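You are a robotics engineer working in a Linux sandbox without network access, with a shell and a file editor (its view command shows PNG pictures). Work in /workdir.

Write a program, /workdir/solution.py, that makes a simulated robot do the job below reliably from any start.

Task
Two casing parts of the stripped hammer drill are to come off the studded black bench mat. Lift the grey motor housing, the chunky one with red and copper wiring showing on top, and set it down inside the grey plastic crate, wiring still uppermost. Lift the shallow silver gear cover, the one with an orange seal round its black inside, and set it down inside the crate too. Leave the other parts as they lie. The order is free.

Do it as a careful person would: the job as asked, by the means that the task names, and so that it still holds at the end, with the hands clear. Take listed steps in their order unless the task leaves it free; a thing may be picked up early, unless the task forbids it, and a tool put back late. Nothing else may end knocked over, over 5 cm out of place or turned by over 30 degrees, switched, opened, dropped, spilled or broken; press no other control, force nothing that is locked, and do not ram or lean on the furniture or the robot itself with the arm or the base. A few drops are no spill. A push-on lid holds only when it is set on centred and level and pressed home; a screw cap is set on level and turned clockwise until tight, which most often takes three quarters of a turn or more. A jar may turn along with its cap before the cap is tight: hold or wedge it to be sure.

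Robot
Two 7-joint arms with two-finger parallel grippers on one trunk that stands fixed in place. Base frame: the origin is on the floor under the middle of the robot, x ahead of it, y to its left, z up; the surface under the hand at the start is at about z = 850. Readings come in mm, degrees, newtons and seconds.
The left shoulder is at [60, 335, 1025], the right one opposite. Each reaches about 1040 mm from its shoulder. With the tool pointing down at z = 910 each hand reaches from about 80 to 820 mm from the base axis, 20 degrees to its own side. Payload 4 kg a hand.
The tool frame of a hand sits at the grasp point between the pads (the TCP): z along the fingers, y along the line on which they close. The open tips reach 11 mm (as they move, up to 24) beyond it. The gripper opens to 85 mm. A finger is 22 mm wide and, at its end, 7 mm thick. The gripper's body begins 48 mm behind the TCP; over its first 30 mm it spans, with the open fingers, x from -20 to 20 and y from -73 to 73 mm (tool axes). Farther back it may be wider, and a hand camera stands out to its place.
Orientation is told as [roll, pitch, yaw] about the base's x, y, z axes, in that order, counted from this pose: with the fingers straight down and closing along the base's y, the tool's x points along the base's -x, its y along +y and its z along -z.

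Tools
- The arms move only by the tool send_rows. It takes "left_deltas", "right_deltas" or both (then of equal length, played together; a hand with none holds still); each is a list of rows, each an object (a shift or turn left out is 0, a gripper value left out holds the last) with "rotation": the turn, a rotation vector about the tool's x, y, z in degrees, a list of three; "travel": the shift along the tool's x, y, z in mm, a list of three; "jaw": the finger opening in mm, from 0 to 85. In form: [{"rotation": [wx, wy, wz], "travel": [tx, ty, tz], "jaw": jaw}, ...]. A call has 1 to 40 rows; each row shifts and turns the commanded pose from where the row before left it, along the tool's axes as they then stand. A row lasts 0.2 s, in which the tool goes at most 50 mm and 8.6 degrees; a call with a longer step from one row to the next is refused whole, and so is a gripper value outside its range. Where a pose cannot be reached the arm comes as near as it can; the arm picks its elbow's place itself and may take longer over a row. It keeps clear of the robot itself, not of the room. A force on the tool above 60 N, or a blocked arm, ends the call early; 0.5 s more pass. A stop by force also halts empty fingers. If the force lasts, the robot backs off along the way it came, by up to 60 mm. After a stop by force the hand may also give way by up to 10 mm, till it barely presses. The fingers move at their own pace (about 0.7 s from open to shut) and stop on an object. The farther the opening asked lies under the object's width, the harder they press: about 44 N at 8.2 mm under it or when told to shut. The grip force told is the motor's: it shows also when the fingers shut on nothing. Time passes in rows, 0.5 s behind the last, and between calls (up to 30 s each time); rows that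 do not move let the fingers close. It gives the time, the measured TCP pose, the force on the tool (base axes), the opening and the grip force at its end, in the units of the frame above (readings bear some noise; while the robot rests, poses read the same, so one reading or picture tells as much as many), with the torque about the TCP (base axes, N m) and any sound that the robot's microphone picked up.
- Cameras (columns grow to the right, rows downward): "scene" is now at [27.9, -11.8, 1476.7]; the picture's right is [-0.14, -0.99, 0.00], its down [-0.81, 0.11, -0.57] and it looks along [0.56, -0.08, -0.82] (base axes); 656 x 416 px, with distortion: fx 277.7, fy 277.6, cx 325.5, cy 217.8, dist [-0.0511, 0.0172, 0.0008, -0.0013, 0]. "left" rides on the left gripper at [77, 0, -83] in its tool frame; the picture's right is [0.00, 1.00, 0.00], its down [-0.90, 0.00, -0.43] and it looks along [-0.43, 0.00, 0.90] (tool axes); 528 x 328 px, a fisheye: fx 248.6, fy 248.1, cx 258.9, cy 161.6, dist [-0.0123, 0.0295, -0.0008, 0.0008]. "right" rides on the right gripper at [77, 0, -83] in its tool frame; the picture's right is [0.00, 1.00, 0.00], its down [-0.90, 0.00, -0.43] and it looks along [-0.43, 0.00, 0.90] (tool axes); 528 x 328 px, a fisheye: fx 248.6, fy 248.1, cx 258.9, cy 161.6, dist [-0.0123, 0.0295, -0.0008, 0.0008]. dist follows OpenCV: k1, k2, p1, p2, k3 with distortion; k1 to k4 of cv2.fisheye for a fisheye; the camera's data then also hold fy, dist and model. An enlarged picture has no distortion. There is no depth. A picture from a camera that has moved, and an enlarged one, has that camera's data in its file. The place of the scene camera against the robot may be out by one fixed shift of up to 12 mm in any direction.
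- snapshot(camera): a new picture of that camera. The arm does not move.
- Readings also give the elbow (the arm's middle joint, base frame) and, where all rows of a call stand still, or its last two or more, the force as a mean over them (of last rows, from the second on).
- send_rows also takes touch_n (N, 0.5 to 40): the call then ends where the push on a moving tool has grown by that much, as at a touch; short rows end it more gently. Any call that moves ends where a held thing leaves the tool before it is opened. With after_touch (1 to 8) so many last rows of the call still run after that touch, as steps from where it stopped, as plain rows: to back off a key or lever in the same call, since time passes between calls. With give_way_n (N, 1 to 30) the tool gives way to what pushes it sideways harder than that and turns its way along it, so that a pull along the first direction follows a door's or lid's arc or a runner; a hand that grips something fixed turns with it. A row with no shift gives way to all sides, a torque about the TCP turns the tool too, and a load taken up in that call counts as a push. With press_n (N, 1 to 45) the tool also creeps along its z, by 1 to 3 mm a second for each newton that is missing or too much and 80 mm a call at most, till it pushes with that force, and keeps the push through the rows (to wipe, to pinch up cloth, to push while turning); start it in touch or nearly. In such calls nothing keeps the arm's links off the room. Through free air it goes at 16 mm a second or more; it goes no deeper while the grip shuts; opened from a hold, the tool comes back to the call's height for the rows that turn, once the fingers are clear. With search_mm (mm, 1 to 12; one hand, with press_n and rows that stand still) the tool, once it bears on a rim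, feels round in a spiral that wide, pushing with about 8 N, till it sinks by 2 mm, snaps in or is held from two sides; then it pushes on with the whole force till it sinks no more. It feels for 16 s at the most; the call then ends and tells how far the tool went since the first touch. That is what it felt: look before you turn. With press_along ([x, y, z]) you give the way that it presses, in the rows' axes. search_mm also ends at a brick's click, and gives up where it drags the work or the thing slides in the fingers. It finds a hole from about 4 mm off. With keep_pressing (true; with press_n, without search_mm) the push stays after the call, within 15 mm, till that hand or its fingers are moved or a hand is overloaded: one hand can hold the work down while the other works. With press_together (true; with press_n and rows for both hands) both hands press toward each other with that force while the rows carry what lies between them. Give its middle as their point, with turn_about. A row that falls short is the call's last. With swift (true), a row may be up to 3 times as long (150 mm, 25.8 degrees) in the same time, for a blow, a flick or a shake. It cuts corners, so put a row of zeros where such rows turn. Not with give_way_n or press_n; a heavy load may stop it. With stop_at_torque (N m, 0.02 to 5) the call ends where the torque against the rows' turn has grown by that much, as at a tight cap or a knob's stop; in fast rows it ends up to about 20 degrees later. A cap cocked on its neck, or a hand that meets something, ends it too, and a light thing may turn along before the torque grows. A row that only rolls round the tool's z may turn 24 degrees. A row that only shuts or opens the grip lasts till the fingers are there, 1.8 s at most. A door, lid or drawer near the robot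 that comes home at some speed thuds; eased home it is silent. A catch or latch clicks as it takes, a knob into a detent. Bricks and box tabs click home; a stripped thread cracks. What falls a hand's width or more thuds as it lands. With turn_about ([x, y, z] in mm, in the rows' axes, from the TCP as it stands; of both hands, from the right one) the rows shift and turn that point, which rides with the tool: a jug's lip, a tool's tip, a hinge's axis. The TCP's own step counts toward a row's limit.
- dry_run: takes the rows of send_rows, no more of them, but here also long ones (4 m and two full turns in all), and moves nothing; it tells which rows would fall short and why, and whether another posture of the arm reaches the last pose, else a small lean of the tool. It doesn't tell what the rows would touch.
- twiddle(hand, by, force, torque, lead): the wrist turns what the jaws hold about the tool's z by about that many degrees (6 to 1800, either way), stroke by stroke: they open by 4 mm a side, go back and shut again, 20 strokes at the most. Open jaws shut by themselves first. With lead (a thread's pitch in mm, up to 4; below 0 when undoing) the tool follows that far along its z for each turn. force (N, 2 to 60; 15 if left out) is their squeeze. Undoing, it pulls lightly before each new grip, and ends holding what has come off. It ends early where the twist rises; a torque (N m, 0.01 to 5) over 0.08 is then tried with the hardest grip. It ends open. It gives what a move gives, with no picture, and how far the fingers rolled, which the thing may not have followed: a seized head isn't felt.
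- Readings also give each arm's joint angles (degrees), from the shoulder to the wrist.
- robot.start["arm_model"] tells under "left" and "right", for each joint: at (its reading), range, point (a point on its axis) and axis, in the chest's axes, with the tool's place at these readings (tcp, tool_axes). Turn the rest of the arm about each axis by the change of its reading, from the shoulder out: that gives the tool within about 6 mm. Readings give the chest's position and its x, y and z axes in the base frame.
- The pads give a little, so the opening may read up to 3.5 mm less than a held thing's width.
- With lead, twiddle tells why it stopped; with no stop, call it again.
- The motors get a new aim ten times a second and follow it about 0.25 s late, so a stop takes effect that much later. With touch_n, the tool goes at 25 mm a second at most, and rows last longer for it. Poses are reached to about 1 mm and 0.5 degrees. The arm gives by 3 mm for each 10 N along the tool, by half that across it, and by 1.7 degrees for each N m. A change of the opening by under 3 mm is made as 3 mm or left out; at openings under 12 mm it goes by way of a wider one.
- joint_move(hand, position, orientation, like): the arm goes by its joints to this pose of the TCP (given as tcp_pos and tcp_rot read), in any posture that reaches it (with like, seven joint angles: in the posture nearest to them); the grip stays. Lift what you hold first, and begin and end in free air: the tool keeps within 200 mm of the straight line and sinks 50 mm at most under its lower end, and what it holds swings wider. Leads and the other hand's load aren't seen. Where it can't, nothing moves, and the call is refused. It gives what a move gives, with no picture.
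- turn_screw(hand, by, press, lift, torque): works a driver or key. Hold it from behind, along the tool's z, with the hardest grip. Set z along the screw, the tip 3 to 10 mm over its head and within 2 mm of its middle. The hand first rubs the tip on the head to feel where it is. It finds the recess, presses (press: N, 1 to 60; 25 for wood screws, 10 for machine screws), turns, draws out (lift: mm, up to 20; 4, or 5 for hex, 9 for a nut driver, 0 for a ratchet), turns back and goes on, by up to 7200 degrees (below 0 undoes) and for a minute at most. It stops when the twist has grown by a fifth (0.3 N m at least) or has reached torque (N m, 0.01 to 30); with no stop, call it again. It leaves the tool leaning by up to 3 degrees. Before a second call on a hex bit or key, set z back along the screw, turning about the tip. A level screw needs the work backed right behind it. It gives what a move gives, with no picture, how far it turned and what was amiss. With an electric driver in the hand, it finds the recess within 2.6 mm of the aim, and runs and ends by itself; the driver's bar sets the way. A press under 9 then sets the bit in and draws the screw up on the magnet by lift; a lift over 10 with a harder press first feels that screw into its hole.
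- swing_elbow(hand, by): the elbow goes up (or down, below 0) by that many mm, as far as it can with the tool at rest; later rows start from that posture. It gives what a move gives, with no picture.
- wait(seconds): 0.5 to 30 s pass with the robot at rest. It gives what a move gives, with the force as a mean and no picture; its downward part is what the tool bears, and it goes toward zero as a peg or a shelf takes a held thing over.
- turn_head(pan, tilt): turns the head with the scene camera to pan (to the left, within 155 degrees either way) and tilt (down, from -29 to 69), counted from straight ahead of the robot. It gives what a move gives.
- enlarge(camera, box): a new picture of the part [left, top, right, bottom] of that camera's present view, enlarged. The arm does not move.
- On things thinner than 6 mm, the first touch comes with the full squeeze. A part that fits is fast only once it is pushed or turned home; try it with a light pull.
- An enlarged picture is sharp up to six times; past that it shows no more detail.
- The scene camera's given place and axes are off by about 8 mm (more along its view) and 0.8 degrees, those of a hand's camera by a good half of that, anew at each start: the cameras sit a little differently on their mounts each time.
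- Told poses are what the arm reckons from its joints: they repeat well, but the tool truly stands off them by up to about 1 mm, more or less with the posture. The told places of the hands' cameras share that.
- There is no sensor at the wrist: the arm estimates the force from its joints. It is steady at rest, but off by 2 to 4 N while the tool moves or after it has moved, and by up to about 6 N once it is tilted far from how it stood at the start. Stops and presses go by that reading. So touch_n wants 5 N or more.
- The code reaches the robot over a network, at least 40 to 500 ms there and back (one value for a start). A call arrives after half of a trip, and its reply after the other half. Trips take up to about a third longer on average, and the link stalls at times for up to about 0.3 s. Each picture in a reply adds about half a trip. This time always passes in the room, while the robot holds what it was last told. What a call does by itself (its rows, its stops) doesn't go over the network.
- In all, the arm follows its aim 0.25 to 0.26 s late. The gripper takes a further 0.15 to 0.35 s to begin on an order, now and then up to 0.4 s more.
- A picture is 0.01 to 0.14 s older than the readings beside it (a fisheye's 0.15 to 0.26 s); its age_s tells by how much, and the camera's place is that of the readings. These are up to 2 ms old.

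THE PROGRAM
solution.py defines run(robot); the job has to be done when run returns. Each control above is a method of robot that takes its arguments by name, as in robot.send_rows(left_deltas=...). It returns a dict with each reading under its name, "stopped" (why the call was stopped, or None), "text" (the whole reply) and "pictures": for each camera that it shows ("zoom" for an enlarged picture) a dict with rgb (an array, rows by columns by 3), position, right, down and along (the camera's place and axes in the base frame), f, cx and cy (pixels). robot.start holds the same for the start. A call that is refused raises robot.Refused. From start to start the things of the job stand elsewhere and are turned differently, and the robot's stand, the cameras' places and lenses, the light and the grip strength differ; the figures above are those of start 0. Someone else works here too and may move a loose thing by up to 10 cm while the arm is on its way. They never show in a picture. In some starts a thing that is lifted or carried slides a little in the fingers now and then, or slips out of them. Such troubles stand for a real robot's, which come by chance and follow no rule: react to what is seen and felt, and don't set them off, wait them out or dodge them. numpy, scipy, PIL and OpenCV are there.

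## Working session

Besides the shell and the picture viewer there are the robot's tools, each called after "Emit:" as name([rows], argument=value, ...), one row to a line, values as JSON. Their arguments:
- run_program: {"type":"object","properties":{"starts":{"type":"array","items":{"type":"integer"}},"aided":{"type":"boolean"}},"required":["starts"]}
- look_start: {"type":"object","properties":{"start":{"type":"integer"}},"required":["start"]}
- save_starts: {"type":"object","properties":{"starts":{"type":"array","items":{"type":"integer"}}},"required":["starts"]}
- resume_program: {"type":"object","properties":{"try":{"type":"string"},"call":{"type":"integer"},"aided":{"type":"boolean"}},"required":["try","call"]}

Start 0 reads:
time_s: 0.0
left_tcp_pos: [473.3, 561.2, 1057.2]
left_tcp_rot: [0.0, 0.1, -0.1]
left_force: [0.0, 0.0, 0.0]
left_moment: [0.0, 0.0, 0.0]
left_grip_width: 85.1
left_grip_force: 0.1
left_joint angles: [-3.5, 25.7, 41.7, 76.7, -16.8, 83.9, -135.8]
left_elbow: [245.2, 348.2, 1401.9]
right_tcp_pos: [386.8, -248.9, 1124.4]
right_tcp_rot: [0.0, 0.0, -0.1]
right_force: [0.0, 0.0, 0.0]
right_moment: [0.0, 0.0, 0.0]
right_grip_width: 85.1
right_grip_force: 0.0
right_joint angles: [-49.7, 23.4, -92.3, 87.4, 23.4, 93.2, 138.6]
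right_elbow: [155.0, -461.2, 1413.0]
chest position: [-0.0, 0.0, 1024.8]
chest axes: [[1.0, -0.0002, 0.0], [0.0002, 1.0, 0.0], [0.0, 0.0, 1.0]]
head pan, tilt: [-8.0, 55.3]
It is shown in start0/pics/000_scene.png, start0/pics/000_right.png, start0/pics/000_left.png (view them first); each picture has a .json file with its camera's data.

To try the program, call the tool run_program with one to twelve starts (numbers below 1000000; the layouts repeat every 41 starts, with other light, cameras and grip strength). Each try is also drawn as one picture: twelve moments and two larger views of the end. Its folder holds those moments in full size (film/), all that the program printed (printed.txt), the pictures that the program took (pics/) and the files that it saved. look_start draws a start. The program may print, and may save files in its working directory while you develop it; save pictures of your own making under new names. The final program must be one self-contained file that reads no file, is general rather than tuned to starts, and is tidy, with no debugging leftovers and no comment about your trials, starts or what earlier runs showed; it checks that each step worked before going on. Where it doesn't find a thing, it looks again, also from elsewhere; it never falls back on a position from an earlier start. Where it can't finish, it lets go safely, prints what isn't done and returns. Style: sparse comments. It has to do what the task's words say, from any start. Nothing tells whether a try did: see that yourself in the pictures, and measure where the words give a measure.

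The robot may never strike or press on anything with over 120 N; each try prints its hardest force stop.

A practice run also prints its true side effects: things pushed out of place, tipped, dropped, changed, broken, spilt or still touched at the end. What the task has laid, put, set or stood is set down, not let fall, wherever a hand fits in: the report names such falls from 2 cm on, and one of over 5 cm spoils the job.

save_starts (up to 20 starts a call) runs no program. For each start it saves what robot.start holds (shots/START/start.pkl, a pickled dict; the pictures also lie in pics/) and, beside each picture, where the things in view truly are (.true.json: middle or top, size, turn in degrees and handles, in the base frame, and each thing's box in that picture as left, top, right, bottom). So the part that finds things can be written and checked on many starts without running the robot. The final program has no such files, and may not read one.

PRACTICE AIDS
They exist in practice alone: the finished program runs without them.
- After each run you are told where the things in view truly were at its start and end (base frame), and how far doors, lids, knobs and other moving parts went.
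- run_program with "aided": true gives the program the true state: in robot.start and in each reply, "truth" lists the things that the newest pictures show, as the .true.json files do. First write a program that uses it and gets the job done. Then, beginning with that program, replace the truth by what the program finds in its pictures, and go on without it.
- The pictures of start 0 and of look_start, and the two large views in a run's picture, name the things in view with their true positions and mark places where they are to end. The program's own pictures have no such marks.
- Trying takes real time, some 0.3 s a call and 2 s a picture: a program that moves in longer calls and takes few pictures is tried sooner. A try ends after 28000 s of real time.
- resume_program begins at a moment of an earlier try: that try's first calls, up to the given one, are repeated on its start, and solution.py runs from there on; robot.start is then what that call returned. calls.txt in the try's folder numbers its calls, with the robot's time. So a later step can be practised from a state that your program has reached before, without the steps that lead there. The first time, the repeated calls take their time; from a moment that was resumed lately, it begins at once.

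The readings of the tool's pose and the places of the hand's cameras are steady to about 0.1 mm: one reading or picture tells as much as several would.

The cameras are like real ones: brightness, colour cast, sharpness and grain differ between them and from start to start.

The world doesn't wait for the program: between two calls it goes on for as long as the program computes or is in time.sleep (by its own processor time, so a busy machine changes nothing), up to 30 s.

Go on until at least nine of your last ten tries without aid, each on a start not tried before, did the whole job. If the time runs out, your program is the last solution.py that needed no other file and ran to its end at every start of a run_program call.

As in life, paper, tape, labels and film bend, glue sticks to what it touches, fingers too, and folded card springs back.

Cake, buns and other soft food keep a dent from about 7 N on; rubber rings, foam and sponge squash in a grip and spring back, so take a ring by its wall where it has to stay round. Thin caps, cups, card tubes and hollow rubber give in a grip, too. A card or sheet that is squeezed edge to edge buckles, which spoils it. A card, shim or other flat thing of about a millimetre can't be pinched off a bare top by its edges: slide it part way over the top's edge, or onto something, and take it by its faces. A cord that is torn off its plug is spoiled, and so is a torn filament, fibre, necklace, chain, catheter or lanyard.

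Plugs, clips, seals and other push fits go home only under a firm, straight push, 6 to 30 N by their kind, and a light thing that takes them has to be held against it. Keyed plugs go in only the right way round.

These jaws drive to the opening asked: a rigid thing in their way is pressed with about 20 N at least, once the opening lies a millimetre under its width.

```bash
cd /workdir; ls -laR . | head -50; cat start0/pics/*.json; nproc; python3 -V; pip list 2>/dev/null
```

```text
.:
total 16
drwxr-xr-x  4 agent agent 4096 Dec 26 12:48 .
drwxr-xr-x 22 root  root  4096 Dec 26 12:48 ..
drwxr-xr-x  2 agent agent 4096 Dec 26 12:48 pics
drwxr-xr-x  3 agent agent 4096 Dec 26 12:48 start0

./pics:
total 8
drwxr-xr-x 2 agent agent 4096 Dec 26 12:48 .
drwxr-xr-x 4 agent agent 4096 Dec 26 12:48 ..

./start0:
total 12
drwxr-xr-x 3 agent agent 4096 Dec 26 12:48 .
drwxr-xr-x 4 agent agent 4096 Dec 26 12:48 ..
drwxr-xr-x 2 agent agent 4096 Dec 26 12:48 pics

./start0/pics:
total 1044
drwxr-xr-x 2 agent agent   4096 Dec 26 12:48 .
drwxr-xr-x 3 agent agent   4096 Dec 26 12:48 ..
-rw-r--r-- 1 agent agent    270 Jan  1  1970 000_left.json
-rw-r--r-- 1 agent agent 293843 Jan  1  1970 000_left.png
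-rw-r--r-- 1 agent agent    273 Jan  1  1970 000_right.json
-rw-r--r-- 1 agent agent 258255 Jan  1  1970 000_right.png
-rw-r--r-- 1 agent agent    273 Jan  1  1970 000_scene.json
-rw-r--r-- 1 agent agent 488305 Jan  1  1970 000_scene.png
{"position": [397.4, 560.7, 1139.8], "right": [0.0007, 1.0, -0.0013], "down": [0.904, -0.0001, 0.4274], "along": [0.4274, -0.0014, -0.904], "f": 248.6, "cx": 258.9, "cy": 161.6, "fy": 248.1, "dist": [-0.0123, 0.0295, -0.0008, 0.0008], "model": "fisheye", "age_s": 0.207}{"position": [309.2, -249.4, 1208.1], "right": [0.0005, 1.0, -0.0005], "down": [0.9031, -0.0003, 0.4295], "along": [0.4295, -0.0006, -0.9031], "f": 248.6, "cx": 258.9, "cy": 161.6, "fy": 248.1, "dist": [-0.0123, 0.0295, -0.0008, 0.0008], "model": "fisheye", "age_s": 0.157}{"position": [27.9, -11.8, 1476.7], "right": [-0.1389, -0.9903, 0.0], "down": [-0.8137, 0.1142, -0.57], "along": [0.5644, -0.0792, -0.8217], "f": 277.7, "cx": 325.5, "cy": 217.8, "fy": 277.6, "dist": [-0.0511, 0.0172, 0.0008, -0.0013, 0], "model": "radial", "age_s": 0.021}2
Python 3.13.15
```

View /workdir/start0/pics/000_scene.png

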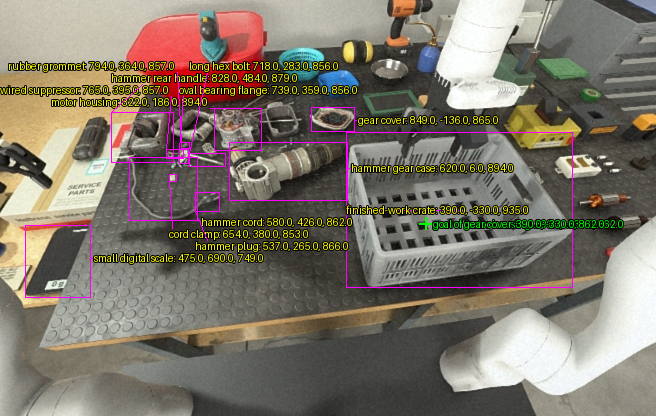

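View /workdir/start0/pics/000_right.png

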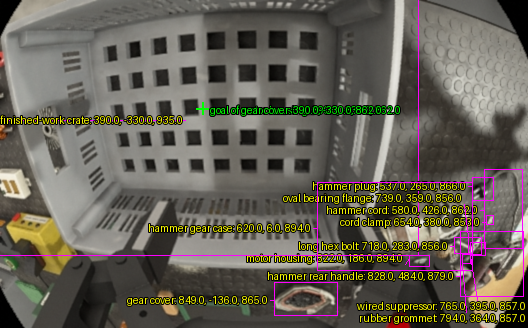

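View /workdir/start0/pics/000_left.png

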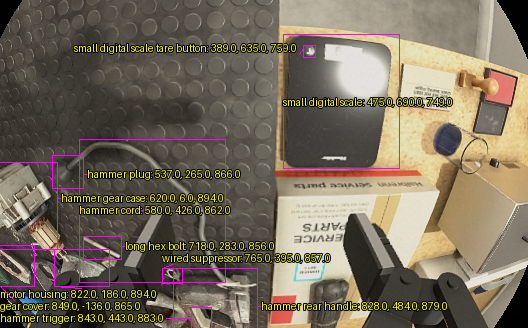

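Emit:
save_starts(starts=[0,1,2,3,4,5,6,7,8,9,10,11,12,13,14,15,16,17,18,19])

```text
shots/0: start.pkl, pics/000_scene.true.json, pics/000_right.true.json, pics/000_left.true.json
shots/1: start.pkl, pics/000_scene.true.json, pics/000_right.true.json, pics/000_left.true.json
shots/2: start.pkl, pics/000_scene.true.json, pics/000_right.true.json, pics/000_left.true.json
shots/3: start.pkl, pics/000_scene.true.json, pics/000_right.true.json, pics/000_left.true.json
shots/4: start.pkl, pics/000_scene.true.json, pics/000_right.true.json, pics/000_left.true.json
shots/5: start.pkl, pics/000_scene.true.json, pics/000_right.true.json, pics/000_left.true.json
shots/6: start.pkl, pics/000_scene.true.json, pics/000_right.true.json, pics/000_left.true.json
shots/7: start.pkl, pics/000_scene.true.json, pics/000_right.true.json, pics/000_left.true.json
shots/8: start.pkl, pics/000_scene.true.json, pics/000_right.true.json, pics/000_left.true.json
shots/9: start.pkl, pics/000_scene.true.json, pics/000_right.true.json, pics/000_left.true.json
shots/10: start.pkl, pics/000_scene.true.json, pics/000_right.true.json, pics/000_left.true.json
shots/11: start.pkl, pics/000_scene.true.json, pics/000_right.true.json, pics/000_left.true.json
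shots/12: start.pkl, pics/000_scene.true.json, pics/000_right.true.json, pics/000_left.true.json
shots/13: start.pkl, pics/000_scene.true.json, pics/000_right.true.json, pics/000_left.true.json
shots/14: start.pkl, pics/000_scene.true.json, pics/000_right.true.json, pics/000_left.true.json
shots/15: start.pkl, pics/000_scene.true.json, pics/000_right.true.json, pics/000_left.true.json
shots/16: start.pkl, pics/000_scene.true.json, pics/000_right.true.json, pics/000_left.true.json
shots/17: start.pkl, pics/000_scene.true.json, pics/000_right.true.json, pics/000_left.true.json
shots/18: start.pkl, pics/000_scene.true.json, pics/000_right.true.json, pics/000_left.true.json
shots/19: start.pkl, pics/000_scene.true.json, pics/000_right.true.json, pics/000_left.true.json
```

Emit:
save_starts(starts=[20,21,22,23,24,25,26,27,28,29,30,31,32,33,34,35,36,37,38,39])

```text
start 20: the simulator could not run this start; take another
shots/21: start.pkl, pics/000_scene.true.json, pics/000_right.true.json, pics/000_left.true.json
shots/22: start.pkl, pics/000_scene.true.json, pics/000_right.true.json, pics/000_left.true.json
shots/23: start.pkl, pics/000_scene.true.json, pics/000_right.true.json, pics/000_left.true.json
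shots/24: start.pkl, pics/000_scene.true.json, pics/000_right.true.json, pics/000_left.true.json
shots/25: start.pkl, pics/000_scene.true.json, pics/000_right.true.json, pics/000_left.true.json
shots/26: start.pkl, pics/000_scene.true.json, pics/000_right.true.json, pics/000_left.true.json
shots/27: start.pkl, pics/000_scene.true.json, pics/000_right.true.json, pics/000_left.true.json
shots/28: start.pkl, pics/000_scene.true.json, pics/000_right.true.json, pics/000_left.true.json
shots/29: start.pkl, pics/000_scene.true.json, pics/000_right.true.json, pics/000_left.true.json
shots/30: start.pkl, pics/000_scene.true.json, pics/000_right.true.json, pics/000_left.true.json
shots/31: start.pkl, pics/000_scene.true.json, pics/000_right.true.json, pics/000_left.true.json
shots/32: start.pkl, pics/000_scene.true.json, pics/000_right.true.json, pics/000_left.true.json
shots/33: start.pkl, pics/000_scene.true.json, pics/000_right.true.json, pics/000_left.true.json
shots/34: start.pkl, pics/000_scene.true.json, pics/000_right.true.json, pics/000_left.true.json
shots/35: start.pkl, pics/000_scene.true.json, pics/000_right.true.json, pics/000_left.true.json
shots/36: start.pkl, pics/000_scene.true.json, pics/000_right.true.json, pics/000_left.true.json
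shots/37: start.pkl, pics/000_scene.true.json, pics/000_right.true.json, pics/000_left.true.json
shots/38: start.pkl, pics/000_scene.true.json, pics/000_right.true.json, pics/000_left.true.json
shots/39: start.pkl, pics/000_scene.true.json, pics/000_right.true.json, pics/000_left.true.json
```

```bash
cd /workdir; cat > t1.py <<'E'
import pickle,json,cv2,numpy as np,sys,os
ims=[]
for s in range(40):
    if not os.path.exists(f'shots/{s}'): continue
    d=pickle.load(open(f'shots/{s}/start.pkl','rb'))
    th={}
    for c in ['left','right','scene']:
        for t in json.load(open(f'shots/{s}/pics/000_{c}.true.json'))['things']: th[t['name']]=t
    o=f"{s} "
    for n in ['motor housing','gear cover','finished-work crate']:
        t=th.get(n)
        o+= f"{n[:5]} {t['centre']} {t['size']} {t['yaw']} | " if t else 'none | '
    print(o, d['head pan, tilt'], d['left_tcp_pos'], d['right_tcp_pos'], d['pictures']['scene']['position'])
    im=d['pictures']['scene']['rgb'][:,:,::-1].copy()
    cv2.putText(im,str(s),(5,400),0,1,(0,0,255),2)
    ims.append(im)
os.makedirs('v',exist_ok=True)
for k in range(len(ims)//6+1):
    g=ims[k*6:k*6+6]
    if not g: break
    while len(g)<6: g.append(g[0]*0)
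    cv2.imwrite(f'v/m{k}.png',np.vstack([np.hstack(g[i*2:i*2+2]) for i in range(3)]))
E
python3 t1.py
```

```text
0 motor [822.0, 186.0, 894.0] [144.0, 144.0, 88.0] -90.0 | gear  [849.0, -136.0, 865.0] [141.0, 113.0, 31.0] -120.0 | finis [390.0, -330.0, 935.0] [400.0, 300.0, 170.0] -90.0 |  [-8.0, 55.3] [473.3, 561.2, 1057.2] [386.8, -248.9, 1124.4] [  27.9  -11.8 1476.7]
1 motor [872.0, 186.0, 894.0] [144.0, 144.0, 88.0] -90.0 | gear  [924.0, -123.0, 865.0] [141.0, 113.0, 31.0] 95.0 | finis [440.0, -330.0, 935.0] [400.0, 300.0, 170.0] -90.0 |  [-24.8, 40.0] [469.7, 571.3, 1037.2] [416.1, -350.0, 1104.7] [  36.8  -42.9 1501.6]
2 motor [772.0, 236.0, 894.0] [144.0, 144.0, 88.0] -90.0 | gear  [778.0, -46.0, 865.0] [141.0, 113.0, 31.0] -90.0 | finis [409.0, -325.0, 935.0] [400.0, 300.0, 170.0] 178.0 |  [-17.7, 57.4] [458.0, 587.1, 1075.2] [392.7, -238.5, 1146.0] [  21.7  -24.9 1473.4]
3 motor [772.0, 186.0, 894.0] [144.0, 144.0, 88.0] -90.0 | gear  [790.0, -147.0, 865.0] [141.0, 113.0, 31.0] 29.0 | finis [340.0, -330.0, 935.0] [400.0, 300.0, 170.0] -90.0 |  [-19.6, 56.2] [479.5, 551.2, 1096.5] [450.2, -422.0, 1156.5] [  22.5  -27.8 1475.2]
4 motor [822.0, 186.0, 894.0] [144.0, 144.0, 88.0] -90.0 | gear  [848.0, -142.0, 865.0] [141.0, 113.0, 31.0] -87.0 | finis [395.0, -355.0, 935.0] [400.0, 300.0, 170.0] 4.0 |  [-21.4, 54.5] [543.4, 17.5, 1087.0] [410.2, -356.5, 1151.9] [  23.7  -31.2 1477.8]
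5 motor [872.0, 186.0, 894.0] [144.0, 144.0, 88.0] -90.0 | gear  [906.0, -124.0, 865.0] [141.0, 113.0, 31.0] -172.0 | finis [475.0, -437.0, 935.0] [400.0, 300.0, 170.0] 177.0 |  [-18.1, 43.8] [373.3, 486.7, 1159.5] [426.6, -338.1, 1085.5] [  37.6  -30.5 1495. ]
6 motor [822.0, 186.0, 894.0] [144.0, 144.0, 88.0] -90.0 | gear  [885.0, -127.0, 865.0] [141.0, 113.0, 31.0] 30.0 | finis [390.0, -330.0, 935.0] [400.0, 300.0, 170.0] -90.0 |  [-20.7, 45.9] [470.8, 565.2, 1059.5] [392.4, -239.6, 1126.0] [  34.1  -34.1 1491.5]
7 motor [822.0, 236.0, 894.0] [144.0, 144.0, 88.0] -90.0 | gear  [828.0, -46.0, 865.0] [141.0, 113.0, 31.0] -90.0 | finis [363.0, -343.0, 935.0] [400.0, 300.0, 170.0] 90.0 |  [-13.3, 54.3] [466.5, 576.2, 1035.9] [386.4, -249.2, 1123.8] [  27.6  -19.9 1478.1]
8 motor [872.0, 236.0, 894.0] [144.0, 144.0, 88.0] -90.0 | gear  [928.0, -97.0, 865.0] [141.0, 113.0, 31.0] 70.0 | finis [376.0, -302.0, 935.0] [400.0, 300.0, 170.0] 92.0 |  [-17.7, 51.0] [459.3, 587.0, 1037.5] [487.4, -352.4, 1065.7] [  29.9  -27.4 1483. ]
9 motor [872.0, 186.0, 894.0] [144.0, 144.0, 88.0] -90.0 | gear  [914.0, -141.0, 865.0] [141.0, 113.0, 31.0] -165.0 | finis [459.0, -384.0, 935.0] [400.0, 300.0, 170.0] 12.0 |  [-22.7, 51.3] [374.7, 33.9, 1057.0] [508.6, -434.9, 1060.5] [  26.8  -34.7 1482.6]
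10 motor [822.0, 236.0, 894.0] [144.0, 144.0, 88.0] -90.0 | gear  [901.0, -85.0, 865.0] [141.0, 113.0, 31.0] -82.0 | finis [395.0, -339.0, 935.0] [400.0, 300.0, 170.0] 8.0 |  [-14.3, 49.5] [466.0, 575.9, 1037.6] [451.3, -375.5, 1104.1] [  33.2  -22.7 1485.6]
11 motor [822.0, 186.0, 894.0] [144.0, 144.0, 88.0] -90.0 | gear  [884.0, -133.0, 865.0] [141.0, 113.0, 31.0] 71.0 | finis [344.0, -362.0, 935.0] [400.0, 300.0, 170.0] -176.0 |  [-20.9, 51.2] [541.0, 55.6, 1100.9] [433.6, -327.8, 1081.9] [  28.1  -32.1 1482.9]
12 motor [772.0, 136.0, 894.0] [144.0, 144.0, 88.0] -90.0 | gear  [783.0, -191.0, 865.0] [141.0, 113.0, 31.0] 115.0 | finis [340.0, -380.0, 935.0] [400.0, 300.0, 170.0] -90.0 |  [-18.8, 58.9] [381.1, 468.0, 1144.3] [465.7, -419.8, 1093.9] [  19.2  -25.7 1471.4]
13 motor [872.0, 136.0, 894.0] [144.0, 144.0, 88.0] -90.0 | gear  [921.0, -174.0, 865.0] [141.0, 113.0, 31.0] 86.0 | finis [366.0, -290.0, 935.0] [400.0, 300.0, 170.0] 88.0 |  [-10.9, 56.7] [364.9, 502.3, 1138.2] [449.3, -305.5, 1072.5] [  25.1  -15.7 1474.5]
14 motor [822.0, 136.0, 894.0] [144.0, 144.0, 88.0] -90.0 | gear  [839.0, -176.0, 865.0] [141.0, 113.0, 31.0] 105.0 | finis [390.0, -380.0, 935.0] [400.0, 300.0, 170.0] -90.0 |  [-24.0, 56.9] [459.8, 12.9, 1167.4] [512.7, -412.0, 1062.4] [  19.3  -33.5 1474.3]
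15 motor [822.0, 136.0, 894.0] [144.0, 144.0, 88.0] -90.0 | gear  [828.0, -146.0, 865.0] [141.0, 113.0, 31.0] -90.0 | finis [437.0, -452.0, 935.0] [400.0, 300.0, 170.0] 9.0 |  [-23.0, 50.9] [459.8, -15.0, 1165.7] [434.4, -445.1, 1104.5] [  27.2  -35.2 1483.2]
16 motor [822.0, 186.0, 894.0] [144.0, 144.0, 88.0] -90.0 | gear  [828.0, -96.0, 865.0] [141.0, 113.0, 31.0] -90.0 | finis [331.0, -356.0, 935.0] [400.0, 300.0, 170.0] 89.0 |  [-19.8, 49.9] [368.8, 494.6, 1155.7] [356.0, -291.9, 1162.6] [  30.2  -30.9 1484.9]
17 motor [822.0, 236.0, 894.0] [144.0, 144.0, 88.0] -90.0 | gear  [896.0, -57.0, 865.0] [141.0, 113.0, 31.0] 176.0 | finis [429.0, -304.0, 935.0] [400.0, 300.0, 170.0] 3.0 |  [-9.0, 57.2] [456.3, 593.0, 1037.6] [401.1, -225.0, 1160.7] [  24.9  -12.8 1473.7]
18 motor [772.0, 186.0, 894.0] [144.0, 144.0, 88.0] -90.0 | gear  [813.0, -118.0, 865.0] [141.0, 113.0, 31.0] 10.0 | finis [340.0, -330.0, 935.0] [400.0, 300.0, 170.0] -90.0 |  [-16.0, 48.3] [541.3, 45.4, 1075.6] [437.8, -320.8, 1080.8] [  33.8  -25.8 1487.4]
19 motor [872.0, 186.0, 894.0] [144.0, 144.0, 88.0] -90.0 | gear  [947.0, -132.0, 865.0] [141.0, 113.0, 31.0] -84.0 | finis [440.0, -330.0, 935.0] [400.0, 300.0, 170.0] -90.0 |  [-8.5, 53.6] [467.8, 571.2, 1107.8] [465.6, -280.4, 1071.7] [  29.9  -12.8 1479.1]
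21 motor [772.0, 186.0, 894.0] [144.0, 144.0, 88.0] -90.0 | gear  [843.0, -140.0, 865.0] [141.0, 113.0, 31.0] 177.0 | finis [340.0, -330.0, 935.0] [400.0, 300.0, 170.0] -90.0 |  [-11.5, 48.7] [368.2, 495.0, 1152.3] [441.5, -405.0, 1093.0] [  35.1  -18.5 1486.7]
22 motor [822.0, 186.0, 894.0] [144.0, 144.0, 88.0] -90.0 | gear  [861.0, -137.0, 865.0] [141.0, 113.0, 31.0] -3.0 | finis [390.0, -330.0, 935.0] [400.0, 300.0, 170.0] -90.0 |  [-20.5, 46.9] [473.0, 562.2, 1087.9] [469.8, -414.6, 1072.7] [  33.1  -33.4 1489.7]
23 motor [822.0, 186.0, 894.0] [144.0, 144.0, 88.0] -90.0 | gear  [863.0, -105.0, 865.0] [141.0, 113.0, 31.0] 5.0 | finis [390.0, -330.0, 935.0] [400.0, 300.0, 170.0] -90.0 |  [-7.5, 51.6] [470.4, 567.2, 1071.1] [442.5, -315.5, 1067.7] [  32.7  -11.7 1482.2]
24 motor [872.0, 186.0, 894.0] [144.0, 144.0, 88.0] -90.0 | gear  [954.0, -136.0, 865.0] [141.0, 113.0, 31.0] -97.0 | finis [513.0, -391.0, 935.0] [400.0, 300.0, 170.0] 15.0 |  [-21.0, 51.1] [475.3, 558.8, 1059.9] [390.5, -243.3, 1134.8] [  28.   -32.3 1482.9]
25 motor [772.0, 236.0, 894.0] [144.0, 144.0, 88.0] -90.0 | gear  [812.0, -98.0, 865.0] [141.0, 113.0, 31.0] -140.0 | finis [340.0, -280.0, 935.0] [400.0, 300.0, 170.0] -90.0 |  [-3.4, 51.7] [461.0, 584.8, 1037.0] [464.8, -282.9, 1086.4] [  33.2   -5.2 1482.1]
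26 motor [822.0, 236.0, 894.0] [144.0, 144.0, 88.0] -90.0 | gear  [849.0, -90.0, 865.0] [141.0, 113.0, 31.0] -139.0 | finis [390.0, -280.0, 935.0] [400.0, 300.0, 170.0] -90.0 |  [-5.4, 44.7] [455.6, 592.7, 1075.3] [437.5, -323.7, 1071.0] [  41.1   -9.2 1493.5]
27 motor [822.0, 186.0, 894.0] [144.0, 144.0, 88.0] -90.0 | gear  [850.0, -136.0, 865.0] [141.0, 113.0, 31.0] 88.0 | finis [431.0, -354.0, 935.0] [400.0, 300.0, 170.0] -3.0 |  [-10.9, 52.4] [477.2, 557.6, 1036.8] [457.5, -428.4, 1064.6] [  30.7  -16.7 1480.9]
28 motor [822.0, 236.0, 894.0] [144.0, 144.0, 88.0] -90.0 | gear  [841.0, -76.0, 865.0] [141.0, 113.0, 31.0] 101.0 | finis [384.0, -353.0, 935.0] [400.0, 300.0, 170.0] 91.0 |  [-9.3, 53.9] [540.8, 45.9, 1091.4] [367.4, -277.0, 1153.6] [  29.3  -14.1 1478.7]
29 motor [872.0, 186.0, 894.0] [144.0, 144.0, 88.0] -90.0 | gear  [897.0, -142.0, 865.0] [141.0, 113.0, 31.0] -150.0 | finis [440.0, -330.0, 935.0] [400.0, 300.0, 170.0] -90.0 |  [-24.9, 54.5] [471.8, 567.2, 1036.7] [425.7, -339.2, 1072.2] [  21.7  -36.  1477.7]
30 motor [822.0, 186.0, 894.0] [144.0, 144.0, 88.0] -90.0 | gear  [883.0, -138.0, 865.0] [141.0, 113.0, 31.0] -44.0 | finis [397.0, -370.0, 935.0] [400.0, 300.0, 170.0] 173.0 |  [-10.4, 48.1] [479.1, 551.3, 1066.2] [396.2, -371.4, 1150.9] [  36.2  -17.  1487.8]
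31 motor [872.0, 186.0, 894.0] [144.0, 144.0, 88.0] -90.0 | gear  [907.0, -137.0, 865.0] [141.0, 113.0, 31.0] 166.0 | finis [497.0, -397.0, 935.0] [400.0, 300.0, 170.0] 10.0 |  [-14.0, 49.7] [478.1, 554.1, 1075.3] [420.2, -345.0, 1138.6] [  33.   -22.2 1485.2]
32 motor [822.0, 186.0, 894.0] [144.0, 144.0, 88.0] -90.0 | gear  [860.0, -137.0, 865.0] [141.0, 113.0, 31.0] 163.0 | finis [390.0, -330.0, 935.0] [400.0, 300.0, 170.0] -90.0 |  [-23.3, 49.3] [364.9, 500.7, 1141.5] [462.7, -284.7, 1065.2] [  28.6  -36.5 1485.8]
33 motor [822.0, 136.0, 894.0] [144.0, 144.0, 88.0] -90.0 | gear  [813.0, -198.0, 865.0] [141.0, 113.0, 31.0] 87.0 | finis [390.0, -380.0, 935.0] [400.0, 300.0, 170.0] -90.0 |  [-18.8, 48.1] [376.6, 475.3, 1154.4] [425.9, -337.8, 1127.0] [  32.7  -30.2 1487.8]
34 motor [822.0, 186.0, 894.0] [144.0, 144.0, 88.0] -90.0 | gear  [890.0, -137.0, 865.0] [141.0, 113.0, 31.0] -78.0 | finis [390.0, -330.0, 935.0] [400.0, 300.0, 170.0] -90.0 |  [-13.6, 52.4] [473.3, 562.4, 1075.2] [367.1, -277.2, 1163.7] [  30.   -20.8 1480.9]
35 motor [772.0, 136.0, 894.0] [144.0, 144.0, 88.0] -90.0 | gear  [782.0, -186.0, 865.0] [141.0, 113.0, 31.0] -169.0 | finis [284.0, -234.0, 935.0] [400.0, 300.0, 170.0] -91.0 |  [-17.8, 54.2] [473.6, 563.3, 1037.3] [499.2, -396.7, 1073.2] [  25.9  -26.4 1478.2]
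36 motor [872.0, 186.0, 894.0] [144.0, 144.0, 88.0] -90.0 | gear  [930.0, -117.0, 865.0] [141.0, 113.0, 31.0] -175.0 | finis [406.0, -349.0, 935.0] [400.0, 300.0, 170.0] 2.0 |  [-16.1, 46.3] [471.6, 565.2, 1113.6] [470.9, -413.6, 1058.4] [  36.   -26.5 1490.7]
37 motor [872.0, 136.0, 894.0] [144.0, 144.0, 88.0] -90.0 | gear  [882.0, -174.0, 865.0] [141.0, 113.0, 31.0] 174.0 | finis [381.0, -292.0, 935.0] [400.0, 300.0, 170.0] -87.0 |  [-24.5, 55.2] [473.8, 562.7, 1089.5] [472.1, -412.9, 1077.5] [  21.   -35.1 1476.7]
38 motor [822.0, 186.0, 894.0] [144.0, 144.0, 88.0] -90.0 | gear  [828.0, -145.0, 865.0] [141.0, 113.0, 31.0] -73.0 | finis [394.0, -415.0, 935.0] [400.0, 300.0, 170.0] 3.0 |  [-22.5, 57.7] [376.3, 478.9, 1156.7] [429.8, -333.4, 1078.5] [  19.   -31.  1473.1]
39 motor [822.0, 186.0, 894.0] [144.0, 144.0, 88.0] -90.0 | gear  [867.0, -141.0, 865.0] [141.0, 113.0, 31.0] -94.0 | finis [390.0, -330.0, 935.0] [400.0, 300.0, 170.0] -90.0 |  [-22.4, 47.4] [474.5, 561.1, 1088.4] [429.3, -333.5, 1072.6] [  31.4  -36.1 1489. ]
```

View /workdir/v/m0.png

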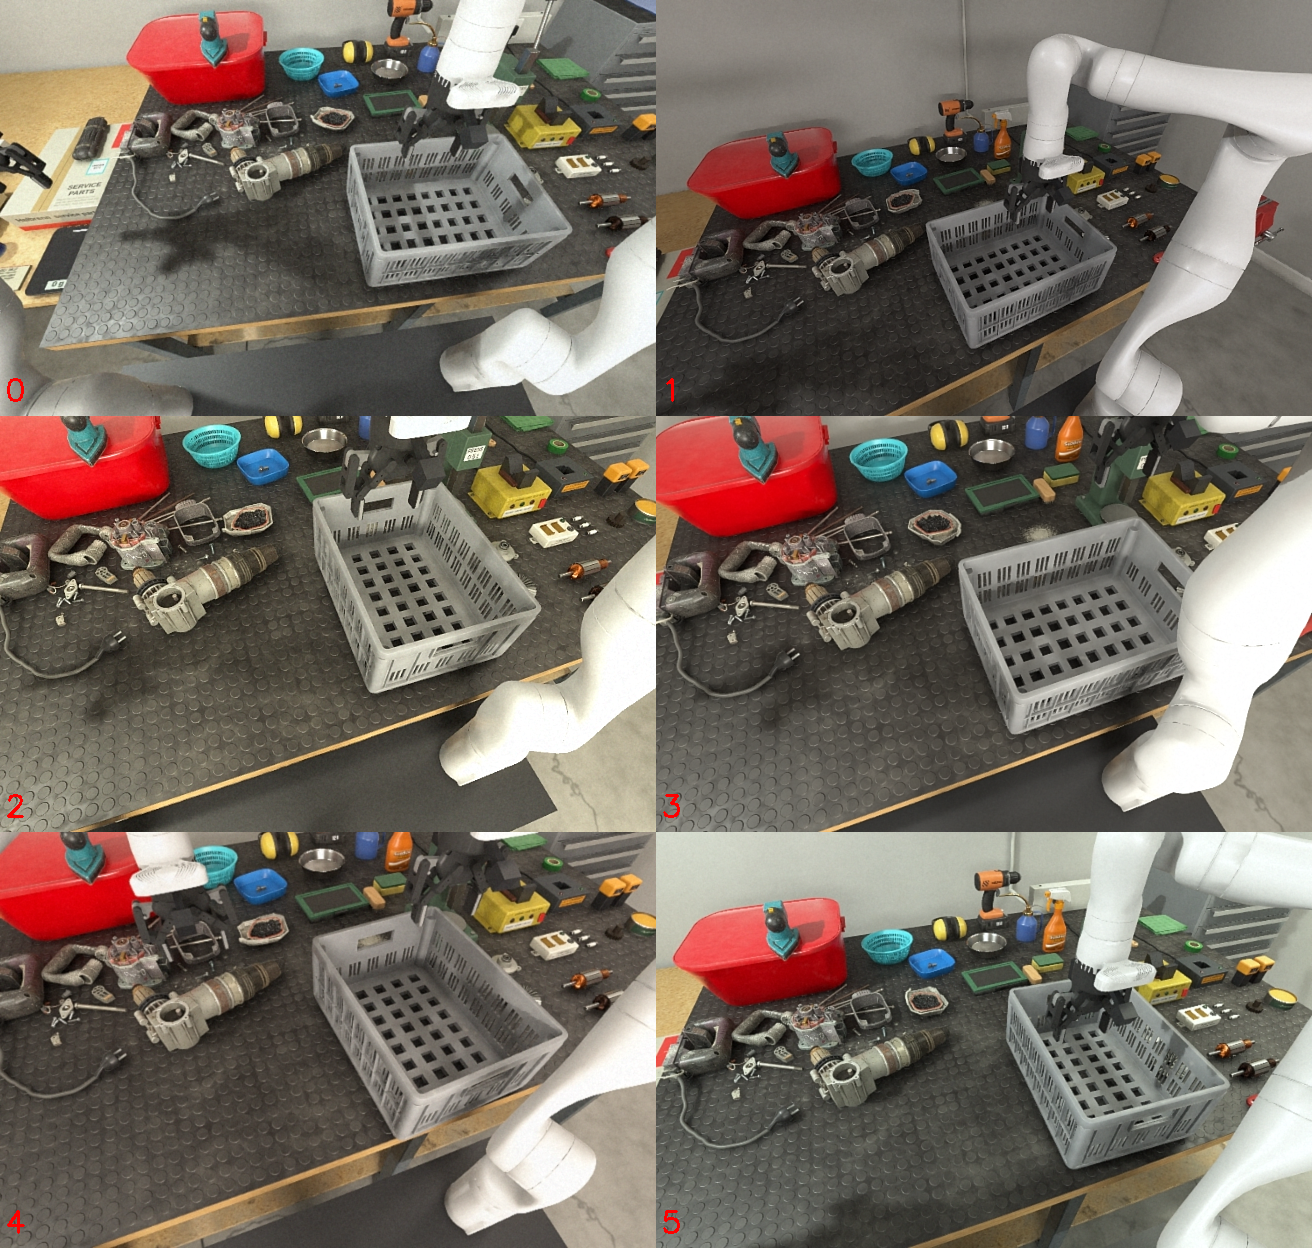

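View /workdir/v/m1.png

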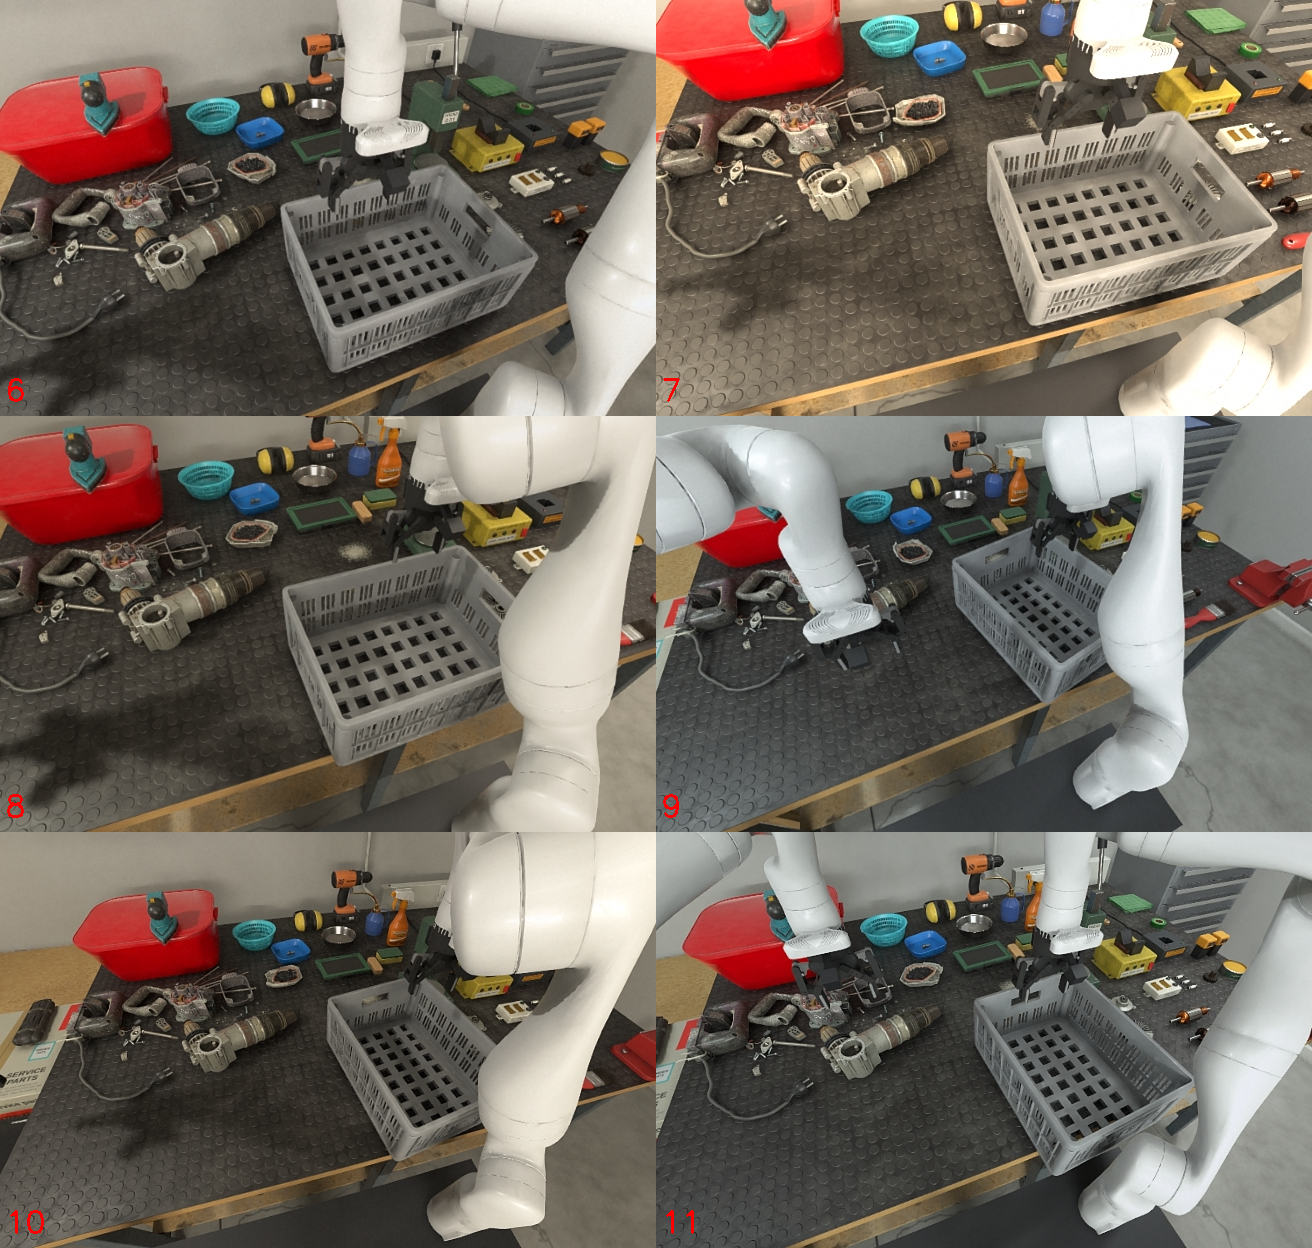

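Emit:
save_starts(starts=[40,61,102])

```text
start 40: the simulator could not run this start; take another
start 61: the simulator could not run this start; take another
start 102: the simulator could not run this start; take another
```

```bash
cd /workdir; cat > lib.py <<'E'
import numpy as np, cv2, pickle
from scipy.spatial.transform import Rotation as Rot
R0=np.diag([-1.,1,-1])
def rpy2R(r): return Rot.from_euler('xyz',r,degrees=True).as_matrix()@R0
def R2rpy(R): return Rot.from_matrix(R@R0.T).as_euler('xyz',degrees=True)
def tool(az,tilt,roll):
    # fingers lean outward by tilt toward azimuth az; roll about tool z
    return (Rot.from_euler('z',az,degrees=True)*Rot.from_euler('y',-tilt,degrees=True)).as_matrix()@R0@Rot.from_euler('z',roll,degrees=True).as_matrix()
def rows_to(p0,Ra,p1,Rb,step=45,turn=8,jaw=None):
    rv=Rot.from_matrix(Ra.T@Rb).as_rotvec()
    n=int(max(1,np.ceil(np.linalg.norm(p1-p0)/step),np.ceil(np.degrees(np.linalg.norm(rv))/turn)))
    rows=[];R=Ra.copy()
    for i in range(n):
        r={'travel':(R.T@(p1-p0)/n).tolist(),'rotation':np.degrees(rv/n).tolist()}
        if jaw is not None: r['jaw']=jaw
        rows.append(r);R=R@Rot.from_rotvec(rv/n).as_matrix()
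    return rows
class Bot:
    def __init__(s,robot): s.r=robot;s.last=robot.start;s.log=[]
    def pose(s,h): return np.array(s.last[h+'_tcp_pos']),rpy2R(s.last[h+'_tcp_rot'])
    def go(s,h,p,R,jaw=None,step=45,**k):
        rows=rows_to(*s.pose(h),np.array(p,float),R,step=step,jaw=jaw)
        for i in range(0,len(rows),40):
            s.last=s.r.send_rows(**{h+'_deltas':rows[i:i+40]},**k)
        print('go',h,np.round(p,1),R2rpy(R).round(1),'->',s.last[h+'_tcp_pos'],s.last[h+'_tcp_rot'],s.last['stopped'],s.last[h+'_joint angles'],list(s.last.get('pictures',{})))
        return s.last
    def jm(s,h,p,R,**k):
        s.last=s.r.joint_move(hand=h,position=[float(v) for v in p],orientation=R2rpy(R).tolist(),**k)
        print('jm',h,np.round(p,1),R2rpy(R).round(1),'->',s.last[h+'_tcp_pos'],s.last[h+'_tcp_rot'],s.last['stopped'],s.last[h+'_joint angles'])
        return s.last
def project(c,P):
    P=np.asarray(P,float);d=P-c['position']
    x=d@c['right'];y=d@c['down'];z=d@c['along']
    m=c.get('model');k=c.get('dist')
    if m=='fisheye':
        r=np.hypot(x,y)+1e-9;t=np.arctan2(r,z);t2=t*t
        g=t*(1+t2*(k[0]+t2*(k[1]+t2*(k[2]+t2*k[3]))))/r
        u,v=x*g,y*g
    else:
        u,v=x/z,y/z
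        if k is not None:
            r2=u*u+v*v;g=1+r2*(k[0]+r2*(k[1]+r2*k[4]))
            u,v=u*g+2*k[2]*u*v+k[3]*(r2+2*u*u),v*g+k[2]*(r2+2*v*v)+2*k[3]*u*v
    return np.stack([c['f']*u+c['cx'],c.get('fy',c['f'])*v+c['cy']],-1)
E
cat > solution.py <<'E'
import sys; sys.path.insert(0,'/workdir')
E
cat lib.py > solution.py; cat >> solution.py <<'E'
def run(robot):
    b=Bot(robot)
    T={t['name']:t for t in robot.start['truth']} if isinstance(robot.start['truth'],list) else robot.start['truth']
    print(T.keys())
    sc=robot.start['pictures']['scene']
    for n in ['motor housing','gear cover']:
        u,v=project(sc,T[n]['centre'])
        r=robot.enlarge(camera='scene',box=[int(u-55),int(v-35),int(u+55),int(v+35)])
        print(r['text'],{k:v for k,v in r['pictures']['zoom'].items() if k!='rgb'},r['pictures']['zoom']['rgb'].shape)
    m=np.array(T['motor housing']['centre'])
    b.go('left',[500,400,1100],tool(0,10,0))
    b.go('left',m+[-60,0,140],tool(-10,25,0))
    print(b.last['text'])
    b.go('left',m+[-30,0,110],tool(-10,30,0))
    r=robot.snapshot(camera='left')
    r=robot.enlarge(camera='left',box=[130,60,390,260])
    b.go('left',m+[-90,0,140],tool(-10,25,0))
    try: b.jm('left',m+[-60,0,130],tool(-10,35,180))
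    except robot.Refused as e: print(e)
    r=robot.snapshot(camera='left')
    r=robot.enlarge(camera='left',box=[130,60,390,260])
E
```

```text
(no output)
```

Emit:
run_program(starts=[3], aided=true)

```text
start 3: the program ran to its end; ended at 18 s after 11 calls; force stops 0; side effects: none; picture: runs/004_start3/film.png
truly, at the start (base frame, mm): motor housing middle [772.0, 186.0, 894.0], turned -90.0 degrees; parts crate top [340.0, -330.0, 862.0], turned -90.0 degrees; gear cover middle [790.0, -147.0, 865.0], turned 29.0 degrees; hammer cord middle [530.0, 426.0, 862.0]; finished-work crate middle [340.0, -330.0, 935.0], turned -90.0 degrees; press ram middle [640.0, -620.0, 1042.0], slid to 0.0 (shut 0.0, open 32.0); cord clamp middle [604.0, 381.0, 853.0], turned -90.0 degrees; 27 mm case screw middle [652.0, 345.0, 854.0], turned 81.0 degrees; wired suppressor middle [715.0, 395.0, 857.0], turned -90.0 degrees; hammer plug middle [487.0, 266.0, 866.0], turned -60.0 degrees; oval bearing flange middle [689.0, 359.0, 856.0], turned -90.0 degrees; small digital scale tare button middle [339.0, 635.0, 759.0], slid to -0.0 (shut 0.0, open 2.0); small digital scale middle [425.0, 690.0, 749.0], turned -90.0 degrees; hammer rear handle middle [778.0, 484.0, 879.0], turned -90.0 degrees; face gear middle [355.0, -660.0, 857.0], turned -90.0 degrees; hammer trigger middle [793.0, 443.0, 883.0], slid to -0.0 (shut 0.0, open 5.0)
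truly, at the end (base frame, mm): motor housing middle [772.0, 186.0, 894.0], turned -90.0 degrees; parts crate top [340.0, -330.0, 862.0], turned -90.0 degrees; gear cover middle [790.0, -147.0, 865.0], turned 29.0 degrees; hammer armature middle [596.0, 159.0, 893.0], turned to -0.0 degrees (shut 0.0, open 360.0); ribbed clamp block middle [709.0, 277.0, 858.0], turned -90.0 degrees; concrete chip middle [682.0, 110.0, 851.0], turned -90.0 degrees; flange screw middle [741.0, 86.0, 856.0], turned -150.0 degrees; concrete chip middle [699.0, 85.0, 851.0], turned -90.0 degrees; long hex bolt middle [668.0, 284.0, 856.0], turned -116.0 degrees; flange screw middle [692.0, 44.0, 856.0], turned 94.0 degrees; crank gear in the case middle [514.0, 106.0, 917.0], turned to -0.0 degrees (shut 0.0, open 360.0); 27 mm case screw middle [652.0, 345.0, 854.0], turned 81.0 degrees; oval bearing flange middle [689.0, 359.0, 856.0], turned -90.0 degrees; flange screw middle [717.0, 13.0, 856.0], turned 178.0 degrees; rubber grommet middle [744.0, 364.0, 857.0], turned -62.0 degrees; hammer gear case middle [570.0, 6.0, 894.0], turned -67.0 degrees
truly, parts that move: press ram slides from 0 (shut) to 32 (open) mm: 0 at the start, 0 to 0 on the way, 0 at the end; small digital scale tare button slides from 0 (shut) to 2 (open) mm: -0 at the start, -0 to -0 on the way, -0 at the end; hammer trigger slides from 0 (shut) to 5 (open) mm: -0 at the start, -0 to -0 on the way, -0 at the end; hammer armature turns from 0 (shut) to 360 (open) degrees: -0 at the start, -0 to -0 on the way, -0 at the end; crank gear in the case turns from 0 (shut) to 360 (open) degrees: -0 at the start, -0 to -0 on the way, -0 at the end
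dict_keys(['motor housing', 'parts crate', 'gear cover', 'hammer cord', 'finished-work crate', 'press ram', 'cord clamp', '27 mm case screw', 'wired suppressor', 'hammer plug', 'oval bearing flange', 'small digital scale tare button', 'small digital scale', 'hammer rear handle', 'face gear', 'hammer trigger'])
5.72 times; it has an f, cx and cy of its own {'position': array([  22.5,  -27.8, 1475.2]), 'right': array([-0.3347, -0.9423,  0.    ]), 'down': array([-0.7833,  0.2782, -0.5559]), 'along': array([ 0.5238, -0.1861, -0.8313]), 'f': 1963.7, 'cx': 1395.5, 'cy': 692.2, 'age_s': 0.124} (418, 656, 3)
5.82 times; it has an f, cx and cy of its own {'position': array([  22.5,  -27.9, 1475.2]), 'right': array([-0.3347, -0.9423,  0.    ]), 'down': array([-0.7833,  0.2782, -0.5559]), 'along': array([ 0.5238, -0.1861, -0.8313]), 'f': 2000.7, 'cx': 643.1, 'cy': 849.3, 'age_s': 0.13} (418, 656, 3)
go left [ 500  400 1100] [  0. -10.   0.] -> [499.4, 399.7, 1100.3] [0.1, -9.9, -0.3] None [16.0, 11.5, 33.3, 86.0, -9.2, 74.9, -161.9] []
go left [ 712.  186. 1034.] [  0. -25. -10.] -> [713.7, 187.8, 1035.0] [0.0, -25.0, -9.7] None [26.6, 34.2, 25.9, 68.9, -18.2, 55.3, -171.1] []
time_s: 5.2
left_tcp_pos: [713.7, 187.8, 1035.0]
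left_tcp_rot: [0.0, -25.0, -9.7]
left_force: [-1.4, 1.8, -1.1]
left_moment: [-0.22, -0.15, -0.17]
left_grip_width: 85.2
left_grip_force: 0.0
left_joint angles: [26.6, 34.2, 25.9, 68.9, -18.2, 55.3, -171.1]
left_elbow: [276.2, 227.7, 1370.8]
right_tcp_pos: [450.2, -422.1, 1156.5]
right_tcp_rot: [-0.1, -0.1, 0.0]
right_force: [0.1, 0.0, 1.7]
right_moment: [0.19, -0.07, 0.26]
right_grip_width: 85.2
right_grip_force: 0.1
right_joint angles: [32.2, 18.1, 67.0, 74.1, -16.7, 98.1, -148.7]
right_elbow: [179.9, -265.1, 1422.9]
left joints allow a turn about the tool's z of: [360.0, -20.0]
chest position: [0.2, 0.1, 1024.8]
chest axes: [[1.0, 0.0, 0.0], [0.0, 1.0, 0.0], [0.0, 0.0, 1.0]]
head pan, tilt: [-19.6, 56.2]
go left [ 742.  186. 1004.] [ -0. -30. -10.] -> [741.8, 187.3, 1003.3] [-0.1, -30.0, -10.0] None [26.9, 36.5, 26.9, 73.5, -23.5, 44.4, -166.2] []
go left [ 682.  186. 1034.] [  0. -25. -10.] -> [682.6, 184.1, 1033.9] [0.2, -25.2, -10.1] None [31.6, 30.4, 29.9, 76.5, -19.3, 52.1, -169.8] []
jm left [ 712.  186. 1024.] [  0.  35. 170.] -> [712.0, 185.7, 1023.5] [0.3, 35.0, 170.2] None [-6.9, 32.3, -33.0, 82.9, 34.7, 37.6, -28.5]
```

```bash
cd /workdir; ls -R runs/004_start3; cat runs/004_start3/calls.txt; cd runs/004_start3/pics; python3 -c "
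import cv2,glob,numpy as np
for f in sorted(glob.glob('*.png')): print(f,cv2.imread(f).shape)"
```

```text
runs/004_start3:
calls.txt
film
film.png
pics
printed.txt
solution.py

runs/004_start3/film:
00_0s.png
01_0s.png
02_5s.png
03_5s.png
04_5s.png
05_5s.png
06_17s.png
07_17s.png
08_17s.png
09_17s.png
10_18s.png
11_18s.png

runs/004_start3/pics:
000_left.json
000_left.png
000_right.json
000_right.png
000_scene.json
000_scene.png
001_zoom.json
001_zoom.png
002_zoom.json
002_zoom.png
007_left.json
007_left.png
008_zoom.json
008_zoom.png
012_left.json
012_left.png
013_zoom.json
013_zoom.png
1 0.2 s enlarge
2 0.5 s enlarge
3 2.3 s send_rows
4 5.2 s send_rows
5 6.2 s send_rows
6 6.4 s snapshot
7 6.8 s enlarge
8 8.8 s send_rows
9 16.7 s joint_move
10 17.0 s snapshot
11 17.3 s enlarge
000_left.png (328, 528, 3)
000_right.png (328, 528, 3)
000_scene.png (416, 656, 3)
001_zoom.png (418, 656, 3)
002_zoom.png (418, 656, 3)
007_left.png (328, 528, 3)
008_zoom.png (528, 528, 3)
012_left.png (328, 528, 3)
013_zoom.png (528, 528, 3)
```

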